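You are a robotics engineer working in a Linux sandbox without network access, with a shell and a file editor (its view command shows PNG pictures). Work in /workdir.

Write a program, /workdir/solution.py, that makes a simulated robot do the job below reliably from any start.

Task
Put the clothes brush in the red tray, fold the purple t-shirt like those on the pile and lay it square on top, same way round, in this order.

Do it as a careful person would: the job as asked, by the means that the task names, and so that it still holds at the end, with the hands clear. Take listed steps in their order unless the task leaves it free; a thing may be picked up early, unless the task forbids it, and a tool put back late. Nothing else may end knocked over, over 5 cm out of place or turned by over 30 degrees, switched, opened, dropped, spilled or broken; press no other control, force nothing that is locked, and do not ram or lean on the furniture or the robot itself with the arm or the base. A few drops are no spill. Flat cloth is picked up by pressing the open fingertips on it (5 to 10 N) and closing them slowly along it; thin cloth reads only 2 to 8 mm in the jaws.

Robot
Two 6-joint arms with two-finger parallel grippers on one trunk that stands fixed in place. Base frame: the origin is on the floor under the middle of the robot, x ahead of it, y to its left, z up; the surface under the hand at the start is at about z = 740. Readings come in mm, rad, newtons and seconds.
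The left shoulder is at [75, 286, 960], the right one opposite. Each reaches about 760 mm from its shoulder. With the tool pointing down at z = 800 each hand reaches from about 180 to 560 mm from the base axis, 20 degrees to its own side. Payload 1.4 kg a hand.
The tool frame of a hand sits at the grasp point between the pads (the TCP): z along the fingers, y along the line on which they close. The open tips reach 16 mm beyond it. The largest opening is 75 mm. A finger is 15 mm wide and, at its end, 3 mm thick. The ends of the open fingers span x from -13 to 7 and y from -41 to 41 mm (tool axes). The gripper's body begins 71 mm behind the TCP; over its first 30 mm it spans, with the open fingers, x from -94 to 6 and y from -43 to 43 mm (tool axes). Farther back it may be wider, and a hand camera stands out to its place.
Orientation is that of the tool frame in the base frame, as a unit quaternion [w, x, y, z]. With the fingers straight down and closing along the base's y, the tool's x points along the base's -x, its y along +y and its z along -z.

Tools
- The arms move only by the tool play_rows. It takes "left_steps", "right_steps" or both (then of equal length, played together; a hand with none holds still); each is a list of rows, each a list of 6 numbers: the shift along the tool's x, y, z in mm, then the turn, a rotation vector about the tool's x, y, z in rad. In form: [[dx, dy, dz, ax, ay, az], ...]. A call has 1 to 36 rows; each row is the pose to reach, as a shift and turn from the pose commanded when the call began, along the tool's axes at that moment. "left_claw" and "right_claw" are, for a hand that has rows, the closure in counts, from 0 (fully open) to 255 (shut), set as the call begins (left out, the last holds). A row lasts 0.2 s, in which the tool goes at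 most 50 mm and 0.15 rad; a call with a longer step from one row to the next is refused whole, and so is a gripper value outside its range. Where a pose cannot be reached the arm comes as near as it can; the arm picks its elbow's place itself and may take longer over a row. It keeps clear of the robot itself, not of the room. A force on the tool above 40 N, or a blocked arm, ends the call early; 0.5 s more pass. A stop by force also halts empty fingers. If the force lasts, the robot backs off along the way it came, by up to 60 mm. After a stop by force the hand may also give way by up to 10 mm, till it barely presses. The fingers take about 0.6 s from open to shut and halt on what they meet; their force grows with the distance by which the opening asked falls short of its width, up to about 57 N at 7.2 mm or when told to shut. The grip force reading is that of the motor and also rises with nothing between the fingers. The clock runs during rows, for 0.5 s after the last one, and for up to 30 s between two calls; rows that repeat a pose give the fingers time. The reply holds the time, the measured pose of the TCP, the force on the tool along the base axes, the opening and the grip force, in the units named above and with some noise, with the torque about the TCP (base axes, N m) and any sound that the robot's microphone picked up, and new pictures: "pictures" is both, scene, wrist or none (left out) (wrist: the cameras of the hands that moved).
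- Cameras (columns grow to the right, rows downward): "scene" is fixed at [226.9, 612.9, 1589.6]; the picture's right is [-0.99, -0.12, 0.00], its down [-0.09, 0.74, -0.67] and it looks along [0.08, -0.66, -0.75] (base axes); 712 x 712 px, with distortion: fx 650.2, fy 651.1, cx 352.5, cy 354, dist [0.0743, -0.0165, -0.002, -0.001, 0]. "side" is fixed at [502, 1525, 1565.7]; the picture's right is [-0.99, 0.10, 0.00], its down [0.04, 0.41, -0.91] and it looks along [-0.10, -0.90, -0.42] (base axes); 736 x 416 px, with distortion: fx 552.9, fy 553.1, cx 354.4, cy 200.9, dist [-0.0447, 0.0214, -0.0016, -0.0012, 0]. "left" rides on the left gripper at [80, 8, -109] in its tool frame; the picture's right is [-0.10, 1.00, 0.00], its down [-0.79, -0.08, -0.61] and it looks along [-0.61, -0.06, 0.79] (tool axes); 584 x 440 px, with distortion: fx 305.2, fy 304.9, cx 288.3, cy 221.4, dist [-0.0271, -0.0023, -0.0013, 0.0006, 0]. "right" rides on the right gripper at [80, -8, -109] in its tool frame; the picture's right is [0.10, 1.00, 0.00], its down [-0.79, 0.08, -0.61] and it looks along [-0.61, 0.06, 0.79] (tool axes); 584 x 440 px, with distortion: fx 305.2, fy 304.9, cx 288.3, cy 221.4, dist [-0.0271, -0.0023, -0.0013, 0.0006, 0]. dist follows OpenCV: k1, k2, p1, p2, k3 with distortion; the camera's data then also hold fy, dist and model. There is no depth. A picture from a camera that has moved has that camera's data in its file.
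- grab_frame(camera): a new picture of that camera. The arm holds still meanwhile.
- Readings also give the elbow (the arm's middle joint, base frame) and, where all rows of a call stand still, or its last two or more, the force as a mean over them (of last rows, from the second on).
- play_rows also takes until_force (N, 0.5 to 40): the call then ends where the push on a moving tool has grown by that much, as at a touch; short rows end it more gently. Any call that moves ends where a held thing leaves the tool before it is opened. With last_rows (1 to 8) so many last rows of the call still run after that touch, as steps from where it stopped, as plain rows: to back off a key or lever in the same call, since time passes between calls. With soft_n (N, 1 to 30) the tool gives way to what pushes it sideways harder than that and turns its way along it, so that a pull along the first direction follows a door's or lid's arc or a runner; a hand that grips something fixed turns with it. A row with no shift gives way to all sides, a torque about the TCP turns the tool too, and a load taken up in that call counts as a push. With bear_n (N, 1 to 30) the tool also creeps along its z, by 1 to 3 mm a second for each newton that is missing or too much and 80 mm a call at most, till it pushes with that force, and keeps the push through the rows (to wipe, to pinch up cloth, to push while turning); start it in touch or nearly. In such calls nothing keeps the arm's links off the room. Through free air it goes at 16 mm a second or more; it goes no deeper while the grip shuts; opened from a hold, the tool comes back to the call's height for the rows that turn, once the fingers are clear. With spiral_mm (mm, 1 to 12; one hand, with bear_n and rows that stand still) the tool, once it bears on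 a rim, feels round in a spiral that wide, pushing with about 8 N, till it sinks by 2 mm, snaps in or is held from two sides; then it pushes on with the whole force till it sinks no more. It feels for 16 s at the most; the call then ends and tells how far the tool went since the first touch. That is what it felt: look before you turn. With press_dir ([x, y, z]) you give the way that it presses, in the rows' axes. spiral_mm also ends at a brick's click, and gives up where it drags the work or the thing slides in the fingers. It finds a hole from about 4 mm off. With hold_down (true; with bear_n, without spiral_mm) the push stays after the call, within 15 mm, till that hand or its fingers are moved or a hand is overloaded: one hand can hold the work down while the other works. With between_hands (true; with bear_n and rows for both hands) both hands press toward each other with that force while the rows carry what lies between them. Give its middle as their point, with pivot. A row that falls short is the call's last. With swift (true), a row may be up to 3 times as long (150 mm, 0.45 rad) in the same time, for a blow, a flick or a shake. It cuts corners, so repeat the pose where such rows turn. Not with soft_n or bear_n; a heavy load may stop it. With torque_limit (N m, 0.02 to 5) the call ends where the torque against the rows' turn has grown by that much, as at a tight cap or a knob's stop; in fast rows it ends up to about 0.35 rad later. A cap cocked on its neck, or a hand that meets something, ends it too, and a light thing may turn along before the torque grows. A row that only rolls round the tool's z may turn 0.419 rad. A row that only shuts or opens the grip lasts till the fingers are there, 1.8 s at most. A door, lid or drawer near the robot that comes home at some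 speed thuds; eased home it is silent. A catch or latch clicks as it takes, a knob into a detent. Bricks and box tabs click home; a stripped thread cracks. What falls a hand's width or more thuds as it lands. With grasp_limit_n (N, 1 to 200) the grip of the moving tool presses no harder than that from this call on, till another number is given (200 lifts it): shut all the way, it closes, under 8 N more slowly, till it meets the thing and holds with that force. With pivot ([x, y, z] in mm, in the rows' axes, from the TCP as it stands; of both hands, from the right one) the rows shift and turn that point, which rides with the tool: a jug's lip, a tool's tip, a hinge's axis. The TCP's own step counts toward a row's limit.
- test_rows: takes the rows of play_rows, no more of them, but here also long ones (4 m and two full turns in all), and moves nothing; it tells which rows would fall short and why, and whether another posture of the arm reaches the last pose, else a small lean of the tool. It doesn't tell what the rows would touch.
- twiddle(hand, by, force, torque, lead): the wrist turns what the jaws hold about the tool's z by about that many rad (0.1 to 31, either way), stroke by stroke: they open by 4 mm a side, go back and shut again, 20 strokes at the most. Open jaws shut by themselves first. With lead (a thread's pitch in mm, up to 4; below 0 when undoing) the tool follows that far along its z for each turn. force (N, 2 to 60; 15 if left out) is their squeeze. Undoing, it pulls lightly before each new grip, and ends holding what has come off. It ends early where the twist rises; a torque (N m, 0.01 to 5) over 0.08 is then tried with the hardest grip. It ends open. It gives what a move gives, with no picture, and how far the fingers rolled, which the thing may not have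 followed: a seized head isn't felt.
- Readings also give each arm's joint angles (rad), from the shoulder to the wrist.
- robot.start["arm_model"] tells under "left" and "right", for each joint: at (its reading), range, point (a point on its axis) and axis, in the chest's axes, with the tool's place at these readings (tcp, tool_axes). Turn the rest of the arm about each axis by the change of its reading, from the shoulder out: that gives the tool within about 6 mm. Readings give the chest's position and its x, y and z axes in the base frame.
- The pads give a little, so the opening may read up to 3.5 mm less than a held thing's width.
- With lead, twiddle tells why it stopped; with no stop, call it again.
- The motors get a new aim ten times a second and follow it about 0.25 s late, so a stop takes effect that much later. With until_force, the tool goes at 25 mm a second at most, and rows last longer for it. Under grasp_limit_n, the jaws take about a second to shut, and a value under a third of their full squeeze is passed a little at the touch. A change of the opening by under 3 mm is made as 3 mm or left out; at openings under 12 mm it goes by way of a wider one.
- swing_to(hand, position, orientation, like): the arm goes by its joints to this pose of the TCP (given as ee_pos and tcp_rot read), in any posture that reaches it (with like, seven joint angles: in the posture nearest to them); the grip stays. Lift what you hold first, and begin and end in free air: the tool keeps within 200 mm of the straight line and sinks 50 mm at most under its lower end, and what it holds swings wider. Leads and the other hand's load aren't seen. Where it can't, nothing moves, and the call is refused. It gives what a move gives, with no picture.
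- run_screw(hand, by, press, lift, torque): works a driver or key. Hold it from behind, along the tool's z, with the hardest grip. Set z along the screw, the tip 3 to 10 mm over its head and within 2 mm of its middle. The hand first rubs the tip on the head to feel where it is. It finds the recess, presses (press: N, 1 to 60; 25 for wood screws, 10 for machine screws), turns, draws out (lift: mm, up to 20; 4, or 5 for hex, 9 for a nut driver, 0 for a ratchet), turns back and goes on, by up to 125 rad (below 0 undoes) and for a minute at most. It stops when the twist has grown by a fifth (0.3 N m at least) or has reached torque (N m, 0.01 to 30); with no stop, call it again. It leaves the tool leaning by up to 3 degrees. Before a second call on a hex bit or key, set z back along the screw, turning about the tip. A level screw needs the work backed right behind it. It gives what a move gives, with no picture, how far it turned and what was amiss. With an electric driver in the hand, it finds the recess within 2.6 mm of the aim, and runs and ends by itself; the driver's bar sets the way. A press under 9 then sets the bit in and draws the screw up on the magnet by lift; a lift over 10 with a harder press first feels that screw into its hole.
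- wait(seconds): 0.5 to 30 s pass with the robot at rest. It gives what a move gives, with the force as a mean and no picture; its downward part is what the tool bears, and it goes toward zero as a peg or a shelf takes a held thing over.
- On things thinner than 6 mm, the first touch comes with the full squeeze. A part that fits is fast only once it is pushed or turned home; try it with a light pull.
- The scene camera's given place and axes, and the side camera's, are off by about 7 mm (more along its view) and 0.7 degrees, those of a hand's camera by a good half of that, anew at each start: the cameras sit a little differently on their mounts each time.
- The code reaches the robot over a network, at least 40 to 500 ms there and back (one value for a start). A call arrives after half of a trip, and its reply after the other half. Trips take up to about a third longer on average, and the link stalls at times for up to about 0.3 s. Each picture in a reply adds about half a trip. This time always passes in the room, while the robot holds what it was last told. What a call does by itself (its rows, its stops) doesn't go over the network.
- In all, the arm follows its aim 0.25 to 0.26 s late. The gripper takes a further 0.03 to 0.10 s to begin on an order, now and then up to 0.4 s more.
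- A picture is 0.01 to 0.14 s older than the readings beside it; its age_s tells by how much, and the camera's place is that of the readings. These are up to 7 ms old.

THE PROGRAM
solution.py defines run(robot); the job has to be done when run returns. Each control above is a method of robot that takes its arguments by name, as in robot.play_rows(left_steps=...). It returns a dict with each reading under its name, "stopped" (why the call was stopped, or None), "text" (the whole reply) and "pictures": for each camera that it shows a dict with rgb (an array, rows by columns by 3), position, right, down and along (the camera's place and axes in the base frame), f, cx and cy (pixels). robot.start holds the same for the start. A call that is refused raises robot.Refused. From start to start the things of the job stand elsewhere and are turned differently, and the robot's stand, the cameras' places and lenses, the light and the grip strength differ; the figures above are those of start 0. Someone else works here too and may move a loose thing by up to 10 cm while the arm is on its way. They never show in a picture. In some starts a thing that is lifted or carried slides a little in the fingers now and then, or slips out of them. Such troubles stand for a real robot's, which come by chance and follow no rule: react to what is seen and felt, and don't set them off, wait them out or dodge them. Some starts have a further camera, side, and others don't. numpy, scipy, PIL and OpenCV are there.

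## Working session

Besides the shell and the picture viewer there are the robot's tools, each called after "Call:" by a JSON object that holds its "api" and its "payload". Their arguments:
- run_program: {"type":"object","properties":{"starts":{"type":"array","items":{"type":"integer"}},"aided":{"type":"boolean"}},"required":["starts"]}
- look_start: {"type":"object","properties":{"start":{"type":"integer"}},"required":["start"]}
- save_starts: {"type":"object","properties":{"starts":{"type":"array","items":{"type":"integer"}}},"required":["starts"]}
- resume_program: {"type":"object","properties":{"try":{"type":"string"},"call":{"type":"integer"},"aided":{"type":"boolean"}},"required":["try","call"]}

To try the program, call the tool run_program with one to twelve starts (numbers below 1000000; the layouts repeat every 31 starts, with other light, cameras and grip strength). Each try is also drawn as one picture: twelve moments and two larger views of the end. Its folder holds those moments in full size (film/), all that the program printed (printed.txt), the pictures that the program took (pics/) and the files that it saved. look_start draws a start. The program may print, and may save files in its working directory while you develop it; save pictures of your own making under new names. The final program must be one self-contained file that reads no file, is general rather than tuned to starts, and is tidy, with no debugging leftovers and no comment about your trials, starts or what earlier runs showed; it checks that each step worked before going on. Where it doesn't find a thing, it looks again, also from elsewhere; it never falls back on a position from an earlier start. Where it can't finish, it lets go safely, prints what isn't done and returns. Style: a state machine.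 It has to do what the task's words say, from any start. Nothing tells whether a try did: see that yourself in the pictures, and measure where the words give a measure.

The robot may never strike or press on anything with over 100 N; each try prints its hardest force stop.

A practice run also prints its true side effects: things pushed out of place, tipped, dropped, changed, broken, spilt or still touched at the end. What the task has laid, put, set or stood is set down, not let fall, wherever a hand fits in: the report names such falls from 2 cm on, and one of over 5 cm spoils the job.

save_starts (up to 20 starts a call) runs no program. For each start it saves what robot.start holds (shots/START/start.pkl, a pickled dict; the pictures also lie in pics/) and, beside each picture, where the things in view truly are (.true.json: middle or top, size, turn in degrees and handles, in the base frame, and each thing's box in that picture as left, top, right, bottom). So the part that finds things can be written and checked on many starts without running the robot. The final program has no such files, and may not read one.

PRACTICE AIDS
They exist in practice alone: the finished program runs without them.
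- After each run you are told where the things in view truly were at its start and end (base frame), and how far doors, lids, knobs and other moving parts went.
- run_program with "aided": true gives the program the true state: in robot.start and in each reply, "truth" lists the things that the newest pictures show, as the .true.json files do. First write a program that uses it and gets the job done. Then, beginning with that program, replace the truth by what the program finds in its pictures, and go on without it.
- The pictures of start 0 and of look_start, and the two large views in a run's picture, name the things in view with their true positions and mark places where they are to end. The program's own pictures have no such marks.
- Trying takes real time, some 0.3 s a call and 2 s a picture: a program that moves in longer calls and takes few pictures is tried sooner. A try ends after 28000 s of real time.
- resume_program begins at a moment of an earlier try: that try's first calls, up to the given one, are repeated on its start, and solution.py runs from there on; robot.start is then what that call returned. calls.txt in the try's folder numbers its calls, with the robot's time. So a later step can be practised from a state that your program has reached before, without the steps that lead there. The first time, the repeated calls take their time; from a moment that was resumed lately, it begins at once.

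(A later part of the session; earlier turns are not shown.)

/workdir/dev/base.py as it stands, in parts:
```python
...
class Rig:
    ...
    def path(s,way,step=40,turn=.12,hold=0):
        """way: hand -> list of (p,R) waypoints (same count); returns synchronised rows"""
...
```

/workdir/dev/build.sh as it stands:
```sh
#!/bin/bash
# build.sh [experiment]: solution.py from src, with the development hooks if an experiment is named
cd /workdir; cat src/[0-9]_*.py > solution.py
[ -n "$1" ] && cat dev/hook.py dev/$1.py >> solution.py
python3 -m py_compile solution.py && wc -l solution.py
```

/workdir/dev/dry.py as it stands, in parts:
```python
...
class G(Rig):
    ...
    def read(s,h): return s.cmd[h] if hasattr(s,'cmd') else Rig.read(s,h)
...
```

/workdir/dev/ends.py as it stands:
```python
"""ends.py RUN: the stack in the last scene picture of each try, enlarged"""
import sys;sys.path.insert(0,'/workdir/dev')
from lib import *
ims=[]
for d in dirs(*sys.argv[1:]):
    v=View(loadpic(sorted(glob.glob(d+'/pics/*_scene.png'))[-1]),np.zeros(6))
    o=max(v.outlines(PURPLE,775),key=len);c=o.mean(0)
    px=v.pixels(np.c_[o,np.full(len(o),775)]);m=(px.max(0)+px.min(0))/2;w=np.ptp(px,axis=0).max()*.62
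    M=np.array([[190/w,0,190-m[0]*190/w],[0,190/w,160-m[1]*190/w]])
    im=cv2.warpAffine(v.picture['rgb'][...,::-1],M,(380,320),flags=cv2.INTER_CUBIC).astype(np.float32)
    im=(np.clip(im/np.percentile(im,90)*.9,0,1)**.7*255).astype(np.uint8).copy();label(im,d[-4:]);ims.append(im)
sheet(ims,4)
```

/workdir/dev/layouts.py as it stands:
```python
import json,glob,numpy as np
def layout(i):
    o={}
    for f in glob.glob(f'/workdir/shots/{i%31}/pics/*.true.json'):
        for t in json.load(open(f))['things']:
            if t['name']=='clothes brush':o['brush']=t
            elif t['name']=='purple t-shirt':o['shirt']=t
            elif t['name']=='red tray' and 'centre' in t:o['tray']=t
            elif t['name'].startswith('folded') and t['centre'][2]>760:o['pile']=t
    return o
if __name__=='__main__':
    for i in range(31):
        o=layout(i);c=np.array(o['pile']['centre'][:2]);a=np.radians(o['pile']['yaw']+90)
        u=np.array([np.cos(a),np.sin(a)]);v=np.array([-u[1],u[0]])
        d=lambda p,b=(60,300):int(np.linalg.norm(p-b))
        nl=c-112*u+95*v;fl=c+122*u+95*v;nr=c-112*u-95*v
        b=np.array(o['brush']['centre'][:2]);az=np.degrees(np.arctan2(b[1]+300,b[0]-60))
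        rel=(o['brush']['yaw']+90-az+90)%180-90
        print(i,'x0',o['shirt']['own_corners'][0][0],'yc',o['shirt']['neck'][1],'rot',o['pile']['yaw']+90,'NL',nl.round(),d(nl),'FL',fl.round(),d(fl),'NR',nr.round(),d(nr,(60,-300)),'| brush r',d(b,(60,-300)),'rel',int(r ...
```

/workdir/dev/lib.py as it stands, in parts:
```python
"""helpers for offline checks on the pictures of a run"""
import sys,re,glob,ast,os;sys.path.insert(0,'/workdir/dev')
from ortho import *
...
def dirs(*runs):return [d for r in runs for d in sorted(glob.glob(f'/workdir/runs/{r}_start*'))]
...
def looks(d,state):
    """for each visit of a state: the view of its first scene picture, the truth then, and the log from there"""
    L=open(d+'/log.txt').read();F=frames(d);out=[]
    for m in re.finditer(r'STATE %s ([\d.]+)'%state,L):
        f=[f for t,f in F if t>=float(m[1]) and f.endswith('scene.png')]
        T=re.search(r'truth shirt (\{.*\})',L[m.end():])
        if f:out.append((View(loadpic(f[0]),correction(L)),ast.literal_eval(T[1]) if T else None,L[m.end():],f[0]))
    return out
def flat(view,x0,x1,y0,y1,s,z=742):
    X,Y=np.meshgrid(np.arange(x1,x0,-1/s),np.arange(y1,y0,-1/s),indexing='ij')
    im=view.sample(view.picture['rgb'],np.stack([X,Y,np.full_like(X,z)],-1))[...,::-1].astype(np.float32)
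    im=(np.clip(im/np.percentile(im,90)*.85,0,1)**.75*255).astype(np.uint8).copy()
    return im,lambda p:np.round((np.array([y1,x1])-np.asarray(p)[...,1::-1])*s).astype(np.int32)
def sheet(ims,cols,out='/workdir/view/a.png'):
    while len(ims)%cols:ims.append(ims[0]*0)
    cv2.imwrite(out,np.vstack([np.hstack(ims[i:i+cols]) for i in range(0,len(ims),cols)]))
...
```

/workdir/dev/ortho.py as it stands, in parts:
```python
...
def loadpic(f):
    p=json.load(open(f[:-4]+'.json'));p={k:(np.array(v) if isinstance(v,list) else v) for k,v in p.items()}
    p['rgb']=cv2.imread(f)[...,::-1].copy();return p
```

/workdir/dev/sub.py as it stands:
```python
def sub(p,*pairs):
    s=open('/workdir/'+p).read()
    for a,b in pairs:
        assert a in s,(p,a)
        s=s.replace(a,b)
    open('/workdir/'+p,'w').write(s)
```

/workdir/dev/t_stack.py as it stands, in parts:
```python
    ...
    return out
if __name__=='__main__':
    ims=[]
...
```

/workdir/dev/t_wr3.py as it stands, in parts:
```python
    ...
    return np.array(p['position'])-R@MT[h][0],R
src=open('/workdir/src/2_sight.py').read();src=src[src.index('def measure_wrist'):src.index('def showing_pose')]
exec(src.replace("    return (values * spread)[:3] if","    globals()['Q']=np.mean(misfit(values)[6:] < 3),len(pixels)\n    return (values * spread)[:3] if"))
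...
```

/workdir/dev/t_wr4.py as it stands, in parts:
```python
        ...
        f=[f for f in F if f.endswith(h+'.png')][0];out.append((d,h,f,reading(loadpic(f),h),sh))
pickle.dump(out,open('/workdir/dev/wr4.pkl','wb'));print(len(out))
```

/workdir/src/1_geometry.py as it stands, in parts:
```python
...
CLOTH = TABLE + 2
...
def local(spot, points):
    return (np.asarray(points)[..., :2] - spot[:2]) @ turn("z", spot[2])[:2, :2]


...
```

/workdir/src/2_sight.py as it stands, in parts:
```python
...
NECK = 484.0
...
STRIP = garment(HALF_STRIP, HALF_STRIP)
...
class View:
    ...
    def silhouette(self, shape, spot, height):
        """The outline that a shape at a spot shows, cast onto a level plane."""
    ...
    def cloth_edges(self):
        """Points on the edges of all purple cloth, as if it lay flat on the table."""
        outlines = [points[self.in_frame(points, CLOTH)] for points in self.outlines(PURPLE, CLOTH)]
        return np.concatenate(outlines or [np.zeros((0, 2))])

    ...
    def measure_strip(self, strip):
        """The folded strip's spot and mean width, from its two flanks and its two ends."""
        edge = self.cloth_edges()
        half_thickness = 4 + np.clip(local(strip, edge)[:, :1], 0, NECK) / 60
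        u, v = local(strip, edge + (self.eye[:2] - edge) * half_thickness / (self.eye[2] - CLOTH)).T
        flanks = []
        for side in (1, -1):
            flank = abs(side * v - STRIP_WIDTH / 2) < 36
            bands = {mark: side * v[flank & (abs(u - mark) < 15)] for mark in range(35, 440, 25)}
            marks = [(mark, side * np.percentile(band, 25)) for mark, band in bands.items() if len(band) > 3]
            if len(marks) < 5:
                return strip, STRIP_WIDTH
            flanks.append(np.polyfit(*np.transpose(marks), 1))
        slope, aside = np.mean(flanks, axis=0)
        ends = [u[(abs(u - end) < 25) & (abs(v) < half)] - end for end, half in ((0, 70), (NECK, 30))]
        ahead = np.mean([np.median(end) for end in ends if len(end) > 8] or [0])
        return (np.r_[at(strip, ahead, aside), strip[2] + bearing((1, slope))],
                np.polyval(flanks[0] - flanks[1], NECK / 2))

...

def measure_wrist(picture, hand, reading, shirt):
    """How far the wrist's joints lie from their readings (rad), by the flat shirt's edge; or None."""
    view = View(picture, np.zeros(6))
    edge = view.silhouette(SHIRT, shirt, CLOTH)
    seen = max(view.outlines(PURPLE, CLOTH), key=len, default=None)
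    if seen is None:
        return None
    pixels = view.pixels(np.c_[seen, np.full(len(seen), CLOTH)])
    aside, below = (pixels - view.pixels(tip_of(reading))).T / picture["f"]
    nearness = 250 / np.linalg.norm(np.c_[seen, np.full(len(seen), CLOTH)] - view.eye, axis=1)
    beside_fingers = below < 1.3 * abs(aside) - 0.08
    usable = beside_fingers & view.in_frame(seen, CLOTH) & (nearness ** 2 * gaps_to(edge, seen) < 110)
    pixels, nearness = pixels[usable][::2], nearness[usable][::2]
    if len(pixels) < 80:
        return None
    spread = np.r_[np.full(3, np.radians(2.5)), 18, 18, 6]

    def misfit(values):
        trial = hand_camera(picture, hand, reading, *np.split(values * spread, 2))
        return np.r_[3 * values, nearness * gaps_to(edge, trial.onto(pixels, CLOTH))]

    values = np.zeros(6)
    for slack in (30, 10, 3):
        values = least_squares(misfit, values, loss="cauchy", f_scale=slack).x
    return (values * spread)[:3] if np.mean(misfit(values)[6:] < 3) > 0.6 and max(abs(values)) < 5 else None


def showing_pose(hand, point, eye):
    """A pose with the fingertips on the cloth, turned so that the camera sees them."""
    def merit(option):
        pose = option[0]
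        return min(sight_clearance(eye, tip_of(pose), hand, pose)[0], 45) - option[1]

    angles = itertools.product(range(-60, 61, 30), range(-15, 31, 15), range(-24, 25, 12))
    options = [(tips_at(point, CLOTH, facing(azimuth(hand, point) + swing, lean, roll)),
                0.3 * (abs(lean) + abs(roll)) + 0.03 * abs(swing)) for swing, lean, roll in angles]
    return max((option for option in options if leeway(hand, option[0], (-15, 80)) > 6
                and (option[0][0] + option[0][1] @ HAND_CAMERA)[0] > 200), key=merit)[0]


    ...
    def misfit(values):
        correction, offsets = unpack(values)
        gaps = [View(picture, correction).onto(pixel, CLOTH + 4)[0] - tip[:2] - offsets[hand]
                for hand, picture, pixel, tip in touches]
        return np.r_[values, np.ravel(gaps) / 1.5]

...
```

```bash
cd /workdir; cat > dev/t_wr5.py <<'E'
import sys;sys.path.insert(0,'/workdir/dev')
from lib import *
import pickle,time
from multiprocessing import Pool
src=open('/workdir/src/2_sight.py').read();src=src[src.index('def measure_wrist'):src.index('def showing_pose')]
exec(src.replace("    values = np.zeros(6)\n","    return misfit,spread,len(pixels)\n    values = np.zeros(6)\n"))
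def one(a):
    d,h,f,r,sh=a;q=measure_wrist(loadpic(f),h,r,sh)
    if q is None:return d,h,None
    m,sp,n=q;res=[];t=time.process_time()
    v=np.zeros(6)
    for s in (30,10,3):x=least_squares(m,v,loss='cauchy',f_scale=s);v=x.x
    res.append((x.cost,v,np.mean(m(v)[6:]<3)))
    for a,b in itertools.product((0,-1.5,1.5),repeat=2):
        v=np.array([a,b,0,0,0,0.])
        for s in (10,3):x=least_squares(m,v,loss='cauchy',f_scale=s,xtol=1e-3,ftol=1e-4);v=x.x
        res.append((x.cost,v,np.mean(m(v)[6:]<3)))
    return d,h,(res,sp,n,time.process_time()-t)
if __name__=='__main__':
    R=Pool(2).map(one,pickle.load(open('/workdir/dev/wr4.pkl','rb')));pickle.dump(R,open('/workdir/dev/wr5.pkl','wb'))
    B=[]
    for d,h,q in R:
        if q is None:print(d,h,None);continue
        res,sp,n,t=q;b=min(res,key=lambda r:r[0]);B.append(np.r_[np.degrees((b[1]*sp)[:3]),(b[1]*sp)[3:],b[2],abs(b[1]).max(),t])
        hits=''.join('x' if abs(r[1]-b[1])[:3].max()<.2 else '.' for r in res)
        if hits[0]=='.' or b[2]<.85 or abs(b[1]).max()>3 or hits.count('x')<5:
            print(d[-13:],h,hits,'old',round(res[0][0]),np.degrees((res[0][1]*sp)[:3]),round(res[0][2],2),'best',round(b[0]),B[-1][:6],round(b[2],2),n)
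    B=np.array(B);np.set_printoptions(precision=2);print(B.mean(0),B.std(0),B.min(0),B.max(0),sep='\n')
E
OMP_NUM_THREADS=1 timeout 560 python3 dev/t_wr5.py
```

```text
046_start2135 right .xxxxxx.x. old 411 [ 9.2 -7.9  1.8] 0.85 best 124 [ -4.4  -1.9   0.7   1.8 -14.3   0.9] 0.95 149
048_start5003 left xxxxxxxxxx old 22 [ 2.8 -0.7 -8. ] 1.0 best 22 [ 2.8 -0.7 -8.   3.1  5.6  0.5] 1.0 154
050_start5003 left xxxxxxxxxx old 21 [ 2.9 -0.7 -7.9] 1.0 best 21 [ 2.9 -0.7 -7.9  1.7  5.2  0.6] 1.0 155
052_start5029 left ...xxxx... old 423 [5.4 9.  0.9] 0.77 best 195 [ -4.6   3.5   2.6 -23.5  18.7   3.6] 0.94 145
[ 0.04 -0.26 -0.36 -3.36 -2.46 -2.08  0.97  1.38  1.  ]
[ 2.24  1.52  2.68 11.51 12.78  4.53  0.04  0.56  0.14]
[ -5.18  -3.34  -7.99 -47.51 -27.7  -12.29   0.86   0.43   0.6 ]
[ 5.57  4.23  6.63 24.08 24.64 11.51  1.    3.19  1.49]
```

```bash
cd /workdir; python3 - <<'E'
import sys;sys.path.insert(0,'dev')
from sub import sub
sub('src/2_sight.py',("""    values = np.zeros(6)
    for slack in (30, 10, 3):
        values = least_squares(misfit, values, loss="cauchy", f_scale=slack).x
    return (values * spread)[:3] if np.mean(misfit(values)[6:] < 3) > 0.6 and max(abs(values)) < 5 else None
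""","""    def fit(values):
        for slack in (10, 3):
            result = least_squares(misfit, values, loss="cauchy", f_scale=slack, xtol=1e-3, ftol=1e-4)
            values = result.x
        return result

    fits = [fit(np.r_[tilt, np.zeros(4)]) for tilt in itertools.product((0, -1.5, 1.5), repeat=2)]
    values = min(fits, key=lambda result: result.cost).x
    return (values * spread)[:3] if np.mean(misfit(values)[6:] < 3) > 0.75 and max(abs(values)) < 4.2 else None
"""))
E
cat > dev/t_strip2.py <<'E'
import sys;sys.path.insert(0,'/workdir/dev')
from lib import *
rows=[]
for d in dirs(*sys.argv[1:]):
    try:lk=looks(d,'find_strip')
    except Exception as e:print(d,e);continue
    for view,T,L,f in lk[:1]:
        if T is None:continue
        st=np.array(re.search(r"find \['strip'\] \[(.*?)\]",L)[1].split(),float)
        sp,w=view.measure_strip(st)
        neck=np.array(T['neck']);oc=np.array(T['own_corners'])
        edge=view.cloth_edges();u0,v0=local(sp,edge).T
        ht=4+np.clip(local(st,edge)[:,:1],0,NECK)/60
        u,v=local(sp,edge+(view.eye[:2]-edge)*ht/(view.eye[2]-CLOTH)).T
        def md(u,v,end,half):
            e=u[(abs(u-end)<25)&(abs(v)<half)]-end
            return np.median(e) if len(e)>8 else np.nan
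        tn=local(sp,neck)[0]-NECK
        th=np.sort(local(sp,oc)[:,0])[:2].mean()
        row=[*view.eye[:2],view.eye[2],tn,th,md(u,v,0,70),md(u,v,NECK,30),md(u0,v0,0,70),md(u0,v0,NECK,30),local(sp,st)[0]]
        rows.append(row);print(d[-13:],np.array(row))
R=np.array(rows);np.save('/tmp/strip2.npy',R)
print('eye3 | true neck, true hem | corrected hem, neck | raw hem, neck | fit');print(np.nanmean(R,0),np.nanstd(R,0))
E
python3 dev/t_strip2.py 045 046 047 050 053
```

```text
045_start2122 [ 319.4  833.5 1396.    -4.    10.1    4.2   -8.4    3.6   -2.6   -0.1]
045_start2123 [ 752.5  699.3 1453.9   -6.3    6.7    3.8   -5.1    0.2   -6.8   -5.1]
045_start2124 [   4.1 -467.4 1713.2   -7.7    7.2   11.7  -11.7   12.6   -3.6    2. ]
045_start2125 [ -94.2 -665.2 1421.5    5.7   17.5    nan   -2.6    nan   10.5   11.9]
045_start2126 [ 507.5  974.2 1756.3   -5.7    9.5    4.6   -6.4    3.2   -5.2    0.2]
045_start2127 [ 622.4  498.8 1666.4   -6.2   11.2    2.3   -7.6    2.7   -7.    -4.1]
045_start2128 [ 704.2 -676.8 1493.1   -8.4    6.8    6.4   -6.6    4.4   -7.5   -6.2]
045_start2141 [ 453.5 1297.9 1920.2   -6.4    8.5    8.4   -9.4    7.3   -7.4   -6.1]
045_start2142 [ 663.3  557.1 1544.3   -5.1   14.8    6.7   -6.9    4.2   -7.    -3.1]
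045_start2143 [  13.8  890.5 1755.1   -5.2    7.8    9.9  -10.3   10.6   -2.8    2.8]
045_start2145 [ 583.3  676.8 1543.    -3.5    8.9    7.    -6.9    4.9   -5.9   -1.8]
045_start2149 [ 630.1  641.7 1557.8   -4.7    7.5    5.7   -5.9    3.5   -5.4   -2.9]
046_start2129 [ 672.6  480.6 1677.    -7.2    4.7    6.2   -6.9    4.    -7.1   -3.5]
046_start2130 [ 314.4  745.  1460.2   -5.     6.6    6.4   -8.6    5.8   -3.9   -1.5]
046_start2131 [ 222.7  767.2 1398.4   -2.4    8.3   11.2  -10.4   11.8   -2.7   -0.9]
046_start2132 [ 308.1  805.7 1941.    -9.7    2.8    9.2  -10.9    8.8   -7.7   -2.9]
046_start2133 [ 173.1  565.8 1614.3   -3.     7.5    7.3   -7.5    7.2   -0.8    1.4]
046_start2134 [ 700.9  729.3 1396.2   -6.1    5.9    1.5   -4.4   -2.1   -5.8   -5.1]
046_start2135 [ 572.7 -647.2 1411.7   -6.3   11.1    5.7   -6.5    5.2   -4.2   -0.5]
046_start2136 [ 557.1  984.1 1702.6   -8.2    5.1    6.1   -7.3    4.3   -6.2   -2.1]
046_start2137 [ 392.9  857.6 1816.8   -7.     1.     6.3   -7.4    5.5   -4.4   -3.7]
046_start2138 [ -66.7 -555.8 1700.8   -3.1    5.9    8.3   -8.7    9.8    0.3    5.5]
046_start2139 [ 546.   629.9 1594.1   -5.8    5.2    8.2   -8.8    6.5   -7.2   -3.9]
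046_start2140 [ 528.4  813.3 1427.4   -4.1    7.4    6.3   -6.7    4.4   -4.3   -0.1]
047_start2144 [ 205.5 -562.5 1620.8   -2.3   12.8    9.2   -6.7   11.1    0.6    1.4]
047_start2146 [ 546.6  758.1 1485.5   -3.6    4.9    3.7   -5.9    1.8   -4.8   -2.1]
047_start2147 [ 644.9  770.1 1459.    -3.1    7.8    1.9   -5.5   -0.5   -5.    -2.8]
047_start2148 [ 552.9  916.3 1360.7  -10.3    3.     1.5   -5.1   -3.    -6.8   -9.4]
047_start2150 [ 685.4  911.4 1771.8   -8.9    9.7    4.    -5.2    5.9   -7.    -2.2]
047_start2151 [ 605.3  724.5 1369.    -6.1    2.9    3.5   -5.8    0.6   -4.7   -4.1]
047_start2152 [  54.4 -839.6 1938.2   -5.     3.5    7.6   -7.1    8.    -1.1   -0.2]
047_start2153 [ 151.9 -671.  1622.    -6.    10.9    7.7   -9.1    9.4   -2.3    3.7]
047_start2154 [ 690.5 -722.8 1451.7   -8.1    8.4    5.4   -4.4    2.5   -5.2   -3.1]
047_start2163 [ 742.6 -413.3 1652.8   -9.2    5.3    4.1   -4.     1.7   -5.    -2.4]
047_start2164 [  -6.  -533.2 1704.    -4.8    8.4   10.    -9.6   11.5   -1.     2.4]
047_start2169 [ 607.2  676.2 1458.1   -7.8    5.7    4.4   -6.1    2.    -5.8   -2.7]
050_start2170 [ 321.  1039.2 1643.3   -5.6   10.1    9.5  -11.1    9.1   -6.9   -0.8]
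050_start2172 [ 476.4  603.4 1578.    -1.5    6.     5.7   -6.6    4.3   -3.7   -1.5]
050_start2182 [ 640.5  616.4 1509.7   -5.6   13.5    8.6   -8.6    6.    -8.6   -7.3]
050_start2183 [ 562.8  473.6 1682.9   -6.6    5.8    4.6   -4.6    3.    -3.3   -1.7]
050_start2185 [ 401.1  653.1 1590.4   -7.     5.9    7.9   -9.5    5.8   -5.8    1.6]
050_start2188 [ 700.5  962.9 1722.2   -4.6   10.8    5.3   -5.1    3.3   -5.9   -0.2]
050_start2191 [ 393.9  564.8 1654.8   -7.8   10.4    8.3   -9.9    7.4   -7.2    4.3]
050_start2195 [ 259.   452.9 1741.9   -3.4   16.6    7.2   -7.2    6.9   -2.4    2.2]
050_start2200 [ 600.5 1160.3 2062.3   -5.3    9.4    4.1   -4.5    2.9   -4.1   -1.5]
050_start5003 [ 282.2  623.3 1556.5   -6.5   10.5   10.1  -12.7    9.2   -7.2    0.3]
050_start5006 [-581.2  904.2 1936.2   13.8   21.8    nan   -0.     nan   12.5   11.3]
050_start5008 [ 631.7 -832.1 1437.2   -4.7    5.7    4.7   -4.7    3.4   -4.6   -3.2]
053_start5029 [ 441.1  717.  1574.4  -17.9   27.3   11.   -14.3   10.6  -12.1    5. ]
053_start5035 [-214.5 -564.2 1553.    13.5   27.3    nan    0.     nan   13.3   12.7]
eye3 | true neck, true hem | corrected hem, neck | raw hem, neck | fit
[ 409.6  396.5 1610.    -5.     9.1    6.5   -7.1    5.3   -4.    -0.6] [285.5 631.4 166.9   4.9   5.4   2.6   2.8   3.6   4.7   4.4]
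```

```bash
cd /workdir; python3 - <<'E'
import sys;sys.path.insert(0,'dev')
from sub import sub
sub('src/2_sight.py',("""        half_thickness = 4 + np.clip(local(strip, edge)[:, :1], 0, NECK) / 60
        u, v = local(strip, edge + (self.eye[:2] - edge) * half_thickness / (self.eye[2] - CLOTH)).T
        flanks = []
""","""        parallax = (self.eye[:2] - edge) / (self.eye[2] - CLOTH)
        half_thickness = 4 + np.clip(local(strip, edge)[:, :1], 0, NECK) / 60
        u, v = local(strip, edge + half_thickness * parallax).T
        flanks = []
"""),("""        ends = [u[(abs(u - end) < 25) & (abs(v) < half)] - end for end, half in ((0, 70), (NECK, 30))]
""","""        u, v = local(strip, edge + 3 * parallax).T
        ends = [u[(abs(u - end) < 25) & (abs(v) < half)] - end for end, half in ((6, 70), (NECK - 5, 30))]
"""))
E
python3 dev/t_strip2.py 045 046 047 050 053 | awk '{print}' | cut -c1-62 | (head -60); python3 -c "
import numpy as np
R=np.load('/tmp/strip2.npy');m=(R[:,3]+R[:,4])/2;k=np.ones(len(R),bool);k[-2]=False
print(m[k].mean(),m[k].std(),R[k,3].mean(),R[k,3].std(),np.polyfit(R[k,0],m[k],1))"
```

```text
045_start2122 [ 319.4  833.5 1396.    -5.     9.2    3.3   -9.
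045_start2123 [ 752.5  699.3 1453.9   -4.2    8.8    5.9   -3.
045_start2124 [   4.1 -467.4 1713.2  -10.4    4.6    9.   -14.
045_start2125 [ -94.2 -665.2 1421.5  -16.8   -5.    15.2    na
045_start2126 [ 507.5  974.2 1756.3   -4.8   10.4    5.5   -5.
045_start2127 [ 622.4  498.8 1666.4   -7.    10.4    1.5   -8.
045_start2128 [ 704.2 -676.8 1493.1   -6.8    8.4    8.    -5.
045_start2141 [ 453.5 1297.9 1920.2   -5.9    9.     8.9   -8.
045_start2142 [ 663.3  557.1 1544.3   -4.3   15.6    7.5   -6.
045_start2143 [  13.8  890.5 1755.1   -7.5    5.5    7.6  -12.
045_start2145 [ 583.3  676.8 1543.    -3.     9.4    7.5   -6.
045_start2149 [ 630.1  641.7 1557.8   -3.9    8.2    6.4   -5.
046_start2129 [ 672.6  480.6 1677.    -6.4    5.5    7.    -6.
046_start2130 [ 314.4  745.  1460.2   -6.1    5.5    5.4   -9.
046_start2131 [ 222.7  767.2 1398.4   -4.8    5.9    8.8  -12.
046_start2132 [ 308.1  805.7 1941.    -9.9    2.6    9.   -11.
046_start2133 [ 173.1  565.8 1614.3   -5.2    5.3    5.2   -9.
046_start2134 [ 700.9  729.3 1396.2   -3.9    8.1    3.7   -2.
046_start2135 [ 572.7 -647.2 1411.7   -6.2   11.2    5.8   -6.
046_start2136 [ 557.1  984.1 1702.6   -7.4    5.9    6.9   -6.
046_start2137 [ 392.9  857.6 1816.8   -7.2    0.8    6.1   -7.
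046_start2138 [ -66.7 -555.8 1700.8   -5.7    3.3    5.7  -11.
046_start2139 [ 546.   629.9 1594.1   -5.5    5.5    8.6   -8.
046_start2140 [ 528.4  813.3 1427.4   -3.6    7.9    6.8   -6.
047_start2144 [ 205.5 -562.5 1620.8   -5.2    9.9    6.2   -9.
047_start2146 [ 546.6  758.1 1485.5   -2.5    6.     4.8   -4.
047_start2147 [ 644.9  770.1 1459.    -3.1    7.8    1.9   -5.
047_start2148 [ 552.9  916.3 1360.7   -8.9    4.4    2.9   -3.
047_start2150 [ 685.4  911.4 1771.8  -12.1    6.5    3.7   -8.
047_start2151 [ 605.3  724.5 1369.    -4.6    4.4    5.    -4.
047_start2152 [  54.4 -839.6 1938.2   -6.9    1.5    5.6   -9.
047_start2153 [ 151.9 -671.  1622.    -7.5    9.5    6.3  -10.
047_start2154 [ 690.5 -722.8 1451.7   -7.     9.4    6.4   -3.
047_start2163 [ 742.6 -413.3 1652.8   -8.     6.5    5.3   -2.
047_start2164 [  -6.  -533.2 1704.    -7.9    5.4    6.9  -12.
047_start2169 [ 607.2  676.2 1458.1   -6.6    6.9    5.6   -4.
050_start2170 [ 321.  1039.2 1643.3   -5.8    9.9    9.3  -11.
050_start2172 [ 476.4  603.4 1578.    -1.5    6.     5.7   -6.
050_start2182 [ 640.5  616.4 1509.7   -4.7   14.4    9.5   -7.
050_start2183 [ 562.8  473.6 1682.9   -6.4    6.     4.8   -4.
050_start2185 [ 401.1  653.1 1590.4   -7.7    5.2    7.2  -10.
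050_start2188 [ 700.5  962.9 1722.2   -3.5   11.8    6.3   -4.
050_start2191 [ 393.9  564.8 1654.8   -7.8   10.4    8.4   -9.
050_start2195 [ 259.   452.9 1741.9   -4.6   15.4    6.    -8.
050_start2200 [ 600.5 1160.3 2062.3   -4.7   10.1    4.7   -3.
050_start5003 [ 282.2  623.3 1556.5   -7.     9.9    9.6  -13.
050_start5006 [-581.2  904.2 1936.2   -0.5    7.4    nan  -14.
050_start5008 [ 631.7 -832.1 1437.2   -3.8    6.6    5.6   -3.
053_start5029 [ 441.1  717.  1574.4  -18.4   26.8   10.5  -14.
053_start5035 [-214.5 -564.2 1553.    -1.4   12.4    nan  -14.
eye3 | true neck, true hem | corrected hem, neck | raw hem, ne
[ 409.6  396.5 1610.    -6.2    7.9    6.5   -8.     5.4   -5.
0.7606663754939191 2.810953226636018 -5.948744091394429 2.751171341240713 [ 0.00216384 -0.12417583]
```

```bash
cd /workdir; cat > /tmp/t.py <<'E'
import sys;sys.path.insert(0,'/workdir/dev')
from lib import *
ims=[]
for d in [dirs('045')[3],[x for x in dirs('050') if '5006' in x][0],dirs('053')[1]]:
    view,T,L,f=looks(d,'find_strip')[0]
    st=np.array(re.search(r"find \['strip'\] \[(.*?)\]",L)[1].split(),float)
    sp,w=view.measure_strip(st);print(st,sp,T)
    im,px=flat(view,100,760,-160,200,1.2)
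    for p in view.cloth_edges():cv2.circle(im,tuple(px(p)),1,(0,255,255),-1)
    for s,c in((st,(255,0,0)),(sp,(0,255,0))):cv2.polylines(im,[px(view.silhouette(STRIP,s,CLOTH))],True,c,1)
    for p in T['own_corners']+[T['neck']]:cv2.circle(im,tuple(px(np.array(p))),4,(0,0,255),-1)
    ims.append(im)
sheet(ims,3)
E
python3 /tmp/t.py
```

```text
[187.3  28.5   0.7] [197.9  26.4  -0.4] {'own_corners': [[195.0, 33.0, 741.0], [191.0, 42.0, 746.0], [589.0, 95.0, 745.0], [583.0, -6.0, 753.0]], 'corners': [[191.0, -47.0, 742.0], [677.0, -43.0, 752.0], [654.0, 114.0, 753.0], [196.0, 108.0, 742.0]], 'neck': [665.0, 13.0, 742.0], 'top_z': 767.0}
[189.7  11.4   1.5] [192.7  15.1   1.5] {'own_corners': [[194.0, 33.0, 741.0], [206.0, 3.0, 742.0], [593.0, 103.0, 741.0], [587.0, -30.0, 745.0]], 'corners': [[211.0, -69.0, 763.0], [668.0, -64.0, 750.0], [681.0, 66.0, 747.0], [194.0, 99.0, 743.0]], 'neck': [676.0, 27.0, 742.0], 'top_z': 767.0}
[182.3  17.1   1.8] [184.5  15.5   1.1] {'own_corners': [[196.0, 2.0, 741.0], [198.0, 21.0, 747.0], [590.0, 86.0, 749.0], [567.0, 21.0, 758.0]], 'corners': [[193.0, -57.0, 742.0], [662.0, -55.0, 756.0], [653.0, 118.0, 747.0], [190.0, 89.0, 747.0]], 'neck': [667.0, 27.0, 742.0], 'top_z': 769.0}
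```

View /workdir/view/a.png

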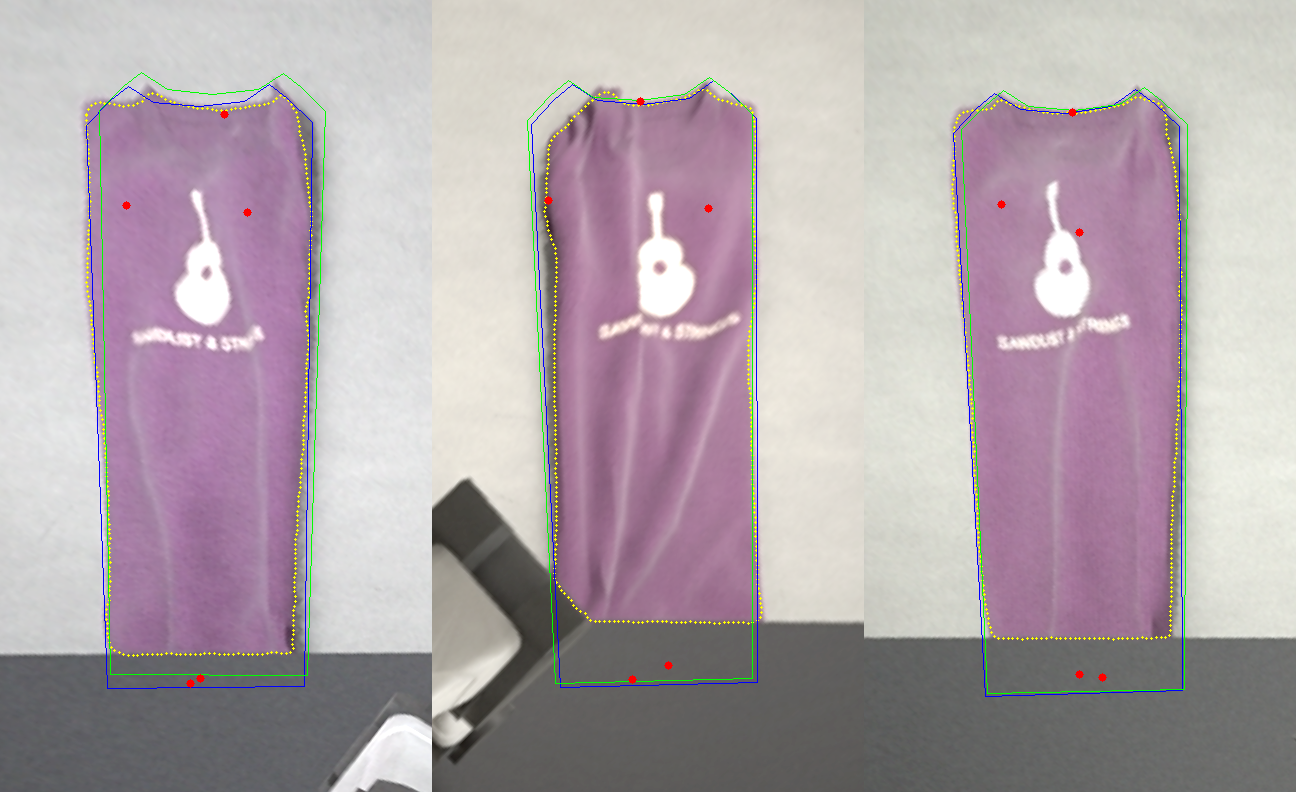

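```bash
cd /workdir; python3 - <<'E'
import sys;sys.path.insert(0,'dev')
from sub import sub
sub('src/2_sight.py',("""        ahead = np.mean([np.median(end) for end in ends if len(end) > 8] or [0])
""","""        ends = [np.median(end) for end in ends if len(end) > 8] or [0]
        hem_hidden = ends[0] - ends[-1] > 11
        ahead = ends[-1] if hem_hidden else np.mean(ends)
"""))
E
python3 dev/t_strip2.py 045 046 047 050 053 | cut -c1-62 | grep -E "2125|5006|5035|5029|2131|5003|2124|2143"; python3 -c "
import numpy as np
R=np.load('/tmp/strip2.npy');m=(R[:,3]+R[:,4])/2;k=np.ones(len(R),bool);k[-2]=False
print(m[k].mean(),m[k].std(),m[k].min(),m[k].max(),R[k,3].mean(),R[k,3].std(),np.polyfit(R[k,0],m[k],1))"
dev/build.sh exp039; timeout 500 python3 dev/fake.py 2>&1 | grep -v "^t \|Done\.$"
```

```text
045_start2124 [   4.1 -467.4 1713.2  -10.4    4.6    9.   -14.
045_start2125 [ -94.2 -665.2 1421.5   -7.     4.9   24.6  -15.
045_start2143 [  13.8  890.5 1755.1   -7.5    5.5    7.6  -12.
046_start2131 [ 222.7  767.2 1398.4   -4.8    5.9    8.8  -12.
050_start5003 [ 282.2  623.3 1556.5   -7.     9.9    9.6  -13.
050_start5006 [-581.2  904.2 1936.2   -0.5    7.4    nan  -14.
053_start5029 [ 441.1  717.  1574.4  -12.8   32.4   15.5   -9.
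053_start5035 [-214.5 -564.2 1553.    -1.4   12.4    nan  -14.
0.9625970351214701 2.2671343902777794 -3.6648408159364925 5.649391326687766 -5.746813431766878 2.263625974648473 [0.00094206 0.57736812]
1443 solution.py
      pass_brush right not clear [ 576. -342.  815.] pile [ 452. -374.   14.]
```

```bash
cd /workdir; for d in runs/04[5-9]_start* runs/05*_start*; do [ -f $d/log.txt ] && echo $(basename $d) $(grep "^touch" $d/log.txt | sed -E "s/touch \('(.).*\)\) (None|\[).*/\1\2/" ); done | grep None; grep -h "^calib" runs/04[5-9]_start*/log.txt runs/05*/log.txt | head -3
```

```text
053_start5029 lNone l[ lNone lNone r[ r[
calib [5.4 2.3 1.5] [-0.2 -0.   0.7] {'left': array([-1.1, -0.6,  0. ]), 'right': array([0.8, 0.5, 0. ])} {'left': array([3. , 3.4, 7.2]), 'right': array([-3.3, -1.2,  1.7])}
calib [ 2.4 -0.3  6. ] [-0.3  0.1  0.4] {'left': array([0.7, 0.3, 0. ]), 'right': array([-0.8, -0.3,  0. ])} {'left': array([-0.1, -0.2,  0.9]), 'right': array([ 3.6, -2.4, -2.8])}
calib [-3.1 -5.  -0.7] [-0.6  0.1 -0.1] {'left': array([0.4, 0.5, 0. ]), 'right': array([-0.2, -0.2,  0. ])} {'left': array([1.9, 3.2, 5.4]), 'right': array([ 0.8, -3.5, -1.8])}
```

Call:
{"api": "run_program", "payload": {"starts": [5029,5035,5006,2135], "aided": true}}

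```text
start 5029: the program ran to its end; ended at 273 s after 140 calls; force stops 0; side effects: none; picture: runs/054_start5029/film.png
truly, at the start (base frame, mm): clothes brush middle [715.0, -314.0, 757.0], turned 26.0 degrees; red tray top [315.0, 395.0, 744.0], turned -90.0 degrees; purple t-shirt middle [444.0, 60.0, 742.0], its own corners (two of the hem, then the upper outer ends) [[184.0, 242.0, 742.0], [184.0, -122.0, 743.0], [571.0, -215.0, 743.0], [571.0, 334.0, 743.0]], the middle of its top edge [668.0, 60.0, 742.0], 100% lying open; folded purple t-shirt middle [359.0, -349.0, 771.0], turned -88.0 degrees; folded purple t-shirt middle [357.0, -344.0, 750.0], turned -90.0 degrees; red tray middle [315.0, 395.0, 754.0], turned -90.0 degrees
truly, at the end (base frame, mm): clothes brush middle [321.0, 389.0, 761.0], turned 89.0 degrees; red tray top [315.0, 395.0, 744.0], turned -90.0 degrees; purple t-shirt middle [352.0, -321.0, 793.0], its own corners (two of the hem, then the upper outer ends) [[468.0, -277.0, 786.0], [468.0, -360.0, 787.0], [410.0, -279.0, 792.0], [411.0, -371.0, 800.0]], the middle of its top edge [473.0, -315.0, 784.0], 27% lying open; red tray middle [315.0, 395.0, 754.0], turned -90.0 degrees; folded purple t-shirt middle [360.0, -330.0, 771.0], turned -89.0 degrees; folded purple t-shirt middle [357.0, -332.0, 750.0], turned -91.0 degrees
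brush_to_tray: the move was stopped: stopped in row 5 (left hand): the held thing left the tool; the commanded pose is now the measured one
Done.
t 272.5

start 5035: the program ran to its end; ended at 349 s after 140 calls; force stops 0; side effects: none; picture: runs/054_start5035/film.png
truly, at the start (base frame, mm): clothes brush middle [619.0, -464.0, 757.0], turned 71.0 degrees; red tray top [315.0, 295.0, 744.0], turned -90.0 degrees; purple t-shirt middle [444.0, -40.0, 742.0], its own corners (two of the hem, then the upper outer ends) [[184.0, 142.0, 742.0], [184.0, -222.0, 743.0], [571.0, -315.0, 743.0], [571.0, 234.0, 743.0]], the middle of its top edge [668.0, -40.0, 742.0], 100% lying open; folded purple t-shirt middle [355.0, -415.0, 771.0], turned -99.0 degrees; folded purple t-shirt middle [353.0, -419.0, 750.0], turned -102.0 degrees; red tray middle [315.0, 295.0, 754.0], turned -90.0 degrees
truly, at the end (base frame, mm): clothes brush middle [320.0, 298.0, 761.0], turned 90.0 degrees; red tray top [315.0, 295.0, 744.0], turned -90.0 degrees; purple t-shirt middle [342.0, -401.0, 794.0], its own corners (two of the hem, then the upper outer ends) [[452.0, -365.0, 786.0], [442.0, -471.0, 787.0], [412.0, -362.0, 809.0], [392.0, -444.0, 793.0]], the middle of its top edge [462.0, -426.0, 783.0], 27% lying open; red tray middle [315.0, 295.0, 754.0], turned -90.0 degrees
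pass_brush: the move was stopped: stopped in row 1 (right hand): the held thing left the tool; the commanded pose is now the measured one
Done.
t 347.7

start 5006: the program ran to its end; ended at 380 s after 153 calls; force stops 0; side effects: none; picture: runs/054_start5006/film.png
truly, at the start (base frame, mm): clothes brush middle [650.0, -396.0, 757.0], turned 75.0 degrees; red tray top [365.0, 395.0, 744.0], turned -90.0 degrees; purple t-shirt middle [494.0, 60.0, 742.0], its own corners (two of the hem, then the upper outer ends) [[234.0, 242.0, 742.0], [234.0, -122.0, 743.0], [621.0, -215.0, 743.0], [621.0, 334.0, 743.0]], the middle of its top edge [718.0, 60.0, 742.0], 100% lying open; folded purple t-shirt middle [389.0, -318.0, 771.0], turned -85.0 degrees; folded purple t-shirt middle [390.0, -311.0, 750.0], turned -88.0 degrees; red tray middle [365.0, 395.0, 754.0], turned -90.0 degrees
truly, at the end (base frame, mm): clothes brush middle [363.0, 394.0, 761.0], turned 89.0 degrees; red tray top [365.0, 395.0, 744.0], turned -90.0 degrees; purple t-shirt middle [371.0, -296.0, 794.0], its own corners (two of the hem, then the upper outer ends) [[483.0, -271.0, 784.0], [462.0, -309.0, 785.0], [466.0, -264.0, 791.0], [434.0, -352.0, 799.0]], the middle of its top edge [497.0, -289.0, 783.0], 26% lying open
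Done.
t 378.3

start 2135: the program ran to its end; ended at 250 s after 127 calls; force stops 0; side effects: none; picture: runs/054_start2135/film.png
truly, at the start (base frame, mm): clothes brush middle [686.0, -221.0, 757.0], turned -138.0 degrees; red tray top [315.0, 445.0, 744.0], turned -90.0 degrees; purple t-shirt middle [444.0, 110.0, 742.0], its own corners (two of the hem, then the upper outer ends) [[184.0, 292.0, 742.0], [184.0, -72.0, 743.0], [571.0, -165.0, 743.0], [571.0, 384.0, 743.0]], the middle of its top edge [668.0, 110.0, 742.0], 100% lying open; red tray middle [315.0, 445.0, 754.0], turned -90.0 degrees; folded purple t-shirt middle [368.0, -321.0, 771.0], turned -92.0 degrees; folded purple t-shirt middle [365.0, -320.0, 750.0], turned -95.0 degrees
truly, at the end (base frame, mm): clothes brush middle [319.0, 446.0, 761.0], turned -89.0 degrees; red tray top [315.0, 445.0, 744.0], turned -90.0 degrees; purple t-shirt middle [364.0, -308.0, 794.0], its own corners (two of the hem, then the upper outer ends) [[475.0, -263.0, 786.0], [466.0, -333.0, 787.0], [433.0, -303.0, 787.0], [417.0, -339.0, 802.0]], the middle of its top edge [479.0, -325.0, 783.0], 27% lying open; red tray middle [315.0, 445.0, 754.0], turned -90.0 degrees; folded purple t-shirt middle [369.0, -307.0, 771.0], turned -94.0 degrees; folded purple t-shirt middle [366.0, -314.0, 750.0], turned -95.0 degrees
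Done.
t 249.4
```

```bash
cd /workdir; python3 dev/ends.py 054; grep -h "^calib\|TROUBLE\|^overhang" runs/054*/log.txt; grep -B12 -A25 "held thing left" runs/054_start5029/log.txt | cut -c1-200 | head -90
```

```text
calib [-0.3  0.3  5.4] [0.4 0.2 0.2] {'left': array([0.8, 0.3, 0. ]), 'right': array([-0.8, -0.3,  0. ])} {'left': array([ 3. ,  1.2, -0.3]), 'right': array([-4.1, -2.1, -0.4])}
overhang 10.703415030261892
overhang 8.409242121818341
calib [-2.3  0.3  1.4] [ 0.  -1.  -0.3] {'left': array([-0. ,  1.1,  0. ]), 'right': array([ 0.2, -1.2,  0. ])} {'left': array([-0. ,  0.1, -0.7]), 'right': array([ 3. , -1.3, -3.9])}
overhang 12.536177808171628
overhang 12.158034958086251
overhang 12.118643651099571
overhang 12.502849299325437
calib [ 8.2 -3.2  3.5] [-0.1 -0.5  0.4] {'left': array([-1.3,  2.3,  0. ]), 'right': array([ 0.8, -2. ,  0. ])} {'left': array([-4.6,  3.6,  2.7]), 'right': array([-0.7,  1. ,  1.1])}
TROUBLE brush_to_tray the move was stopped: stopped in row 5 (left hand): the held thing left the tool; the commanded pose is now the measured one
overhang 8.824007451766533
overhang 9.069903009724776
calib [ 1.4 -1.8  0.2] [-0.2 -0.3 -0.4] {'left': array([0., 1., 0.]), 'right': array([-0.1, -0.8,  0. ])} {'left': array([-0.8,  2.9, -0.4]), 'right': array([ 1.4, -1. , -2.1])}
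TROUBLE pass_brush the move was stopped: stopped in row 1 (right hand): the held thing left the tool; the commanded pose is now the measured one
overhang 8.719849004966688
overhang 8.114796199396451
    left tip [406.3  56.2 804.5] off [-2.4  1.1  1.5] lag [0. 0. 0.] rot [ 0.2  0.2 -2.7] F [-2.8, 2.4, 0.6] w 75.0 0.0
has_moved ('brush',) False
find ['brush'] [405.2  53.4  24.1] 1.0
centred left [ 0.1 -0.1  0. ]
[33] move<take_brush<brush_to_tray<g rows=4 t=87.5 real=2 stop=None
    left tip [414.3  52.9 755.4] off [ 5.5 -2.1  2.4] lag [ 2.4 -1.1 -0.8] rot [-0.1 -0.4 -2.6] F [-0.5, -0.7, 1.3] w 75.0 0.1
[34] move<shift<settle<take_brush rows=1 t=88.4 real=4 stop=None
    left tip [408.8  56.5 750. ] off [ 0.   1.5 -3. ] lag [ 0.7  2.7 -0.8] rot [ 0.2  0.2 -2.6] F [0.7, -1.6, 0.2] w 75.0 0.1
[35] grip<take_brush<brush_to_tray<g rows=1 t=90.2 real=8 stop=None
    left tip [408.3  57.2 750.6] off [-0.5  2.2 -2.4] lag [ 0.7  2.7 -0.8] rot [ 0.3  0.3 -2.7] F [-0.9, 0.6, -0.3] w 42.9 52.4
[36] move<shift<brush_to_tray<g rows=3 t=91.5 real=5 stop=None
    left tip [406.2  58.9 787.8] off [-2.6  3.9 -7.2] lag [ 0.7  2.7 -0.8] rot [ 0.4  0.5 -2.6] F [-0.4, 0.1, -2.1] w 42.9 52.7
[37] move<brush_to_tray<g<<module> rows=14 t=93.7 real=7 stop=stopped in row 5 (left hand): the held thing left the tool; the commanded pose is now the measured one
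    left tip [416.6 189.9 791.9] off [ 100.5 -203.8   -0.7] lag [0.7 2.7 6.4] rot [-0.   0.  -2.7] F [0.8, -0.3, -0.3] w 0.0 41.0
    > stopped in row 5 (left hand): the held thing left the tool; the commanded pose is now the measured one
TROUBLE brush_to_tray the move was stopped: stopped in row 5 (left hand): the held thing left the tool; the commanded pose is now the measured one
STATE let_go 93.7 cpu 6.2
[38] grip<open_hands<let_go<g rows=1 t=94.8 real=1 stop=None
    left tip [416.6 189.7 792. ] off [ 100.5 -204.    -0.6] lag [0.7 2.7 6.4] rot [-0.   0.  -2.8] F [0.6, -0.1, -1.0] w 22.0 0.0
[39] move<rise<let_go<g rows=6 t=96.7 real=2 stop=None
    left tip [383.  203.3 925.1] off [-0.2  3.3  3.1] lag [0.7 2.7 6.4] rot [ 0.   0.4 -2.4] F [0.0, 0.5, -1.1] w 22.0 0.1
[40] move<travel<park<let_go rows=12 t=99.8 real=4 stop=None
    left tip [ 86.2 573.4 904.7] off [2.4 1.7 0.4] lag [0. 0. 0.] rot [-0.2  0.6 -2.6] F [0.5, 2.9, 1.3] w 22.0 0.1
STATE find_brush 100.8 cpu 6.3
find ['brush'] [417.8 123.5  21.8] 1.0
find ['tray'] [316.1 393.7  -0.3] 1.0
find ['pile'] [ 358.  -339.7    2.7] 1.0
find ['shirt'] [182.1  64.   -0.6] 0.87
   truth clothes brush [419.0, 126.0, 760.0] 202.0 0
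   truth shirt {'own_corners': [[190.0, 244.0, 742.0], [187.0, -117.0, 742.0], [568.0, -214.0, 742.0], [571.0, 334.0, 742.0]], 'corners': [[187.0, -117.0, 742.0], [568.0, -214.0, 742.0], [571.0, 334.0
   truth red tray [315.0, 395.0, 754.0] 0.0 0
   truth folded purple t-shirt [359.0, -349.0, 771.0] 2.0 0
   truth folded purple t-shirt [357.0, -344.0, 750.0] 0.0 0
STATE brush_to_tray 100.8 cpu 6.7
[41] move<travel<take_brush<brush_to_tray rows=17 t=105.7 real=5 stop=None
    left tip [415.5 126.1 804.8] off [-2.3  2.6  1.8] lag [0. 0. 0.] rot [-0.1  0.3 -2.8] F [-5.1, 1.7, -0.3] w 75.0 0.1
has_moved ('brush',) False
find ['brush'] [413.8 123.3  21.4] 1.0
centred left [-0.5  1.2  0. ]
[42] move<take_brush<brush_to_tray<g rows=4 t=107.8 real=2 stop=None
    left tip [421.9 122.9 755.1] off [ 4.5 -1.7  2.1] lag [ 2.3 -2.6 -0.9] rot [-0.2 -0.2 -2.8] F [-1.4, 1.0, 1.5] w 75.0 0.1
```

View /workdir/view/a.png

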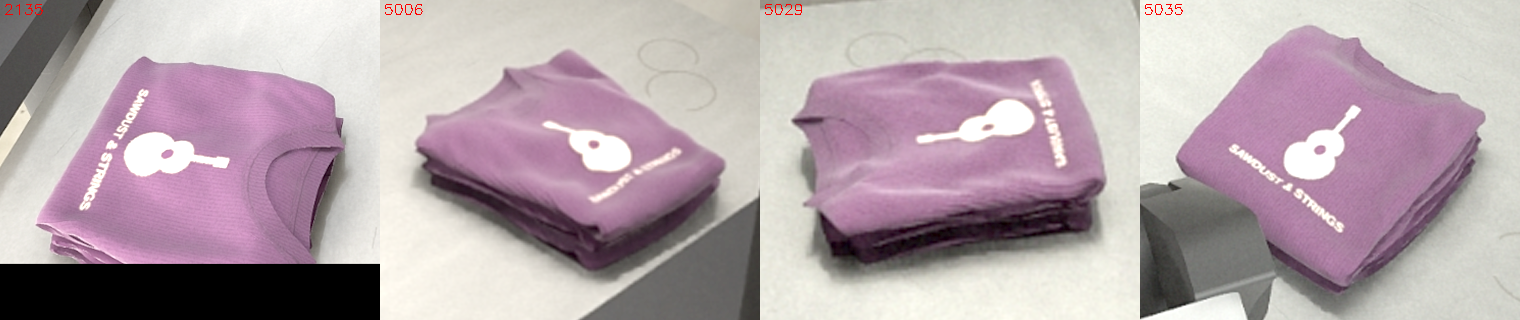

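```bash
cd /workdir; grep -h "^overhang" runs/053*/log.txt; grep -h "^overhang" runs/04[5-7]*/log.txt runs/050*/log.txt | awk '{print int($2)}' | sort -n | uniq -c | tr '\n' ';'; dev/build.sh; cp solution.py dev/clean_055.py; rm -rf dev/src_055; cp -r src dev/src_055; awk 'length>120' solution.py
```

```text
overhang 24.694230158753612
overhang 25.182452730409302
overhang 18.718287948939736
overhang 16.302518885584043
      1 3;      2 4;      3 5;      2 6;      7 7;      6 8;     11 9;     12 10;     16 11;      8 12;      9 13;      5 14;      4 15;      4 16;      1 17;      3 18;      2 19;      1 20;      2 22;      1 25;1336 solution.py
```

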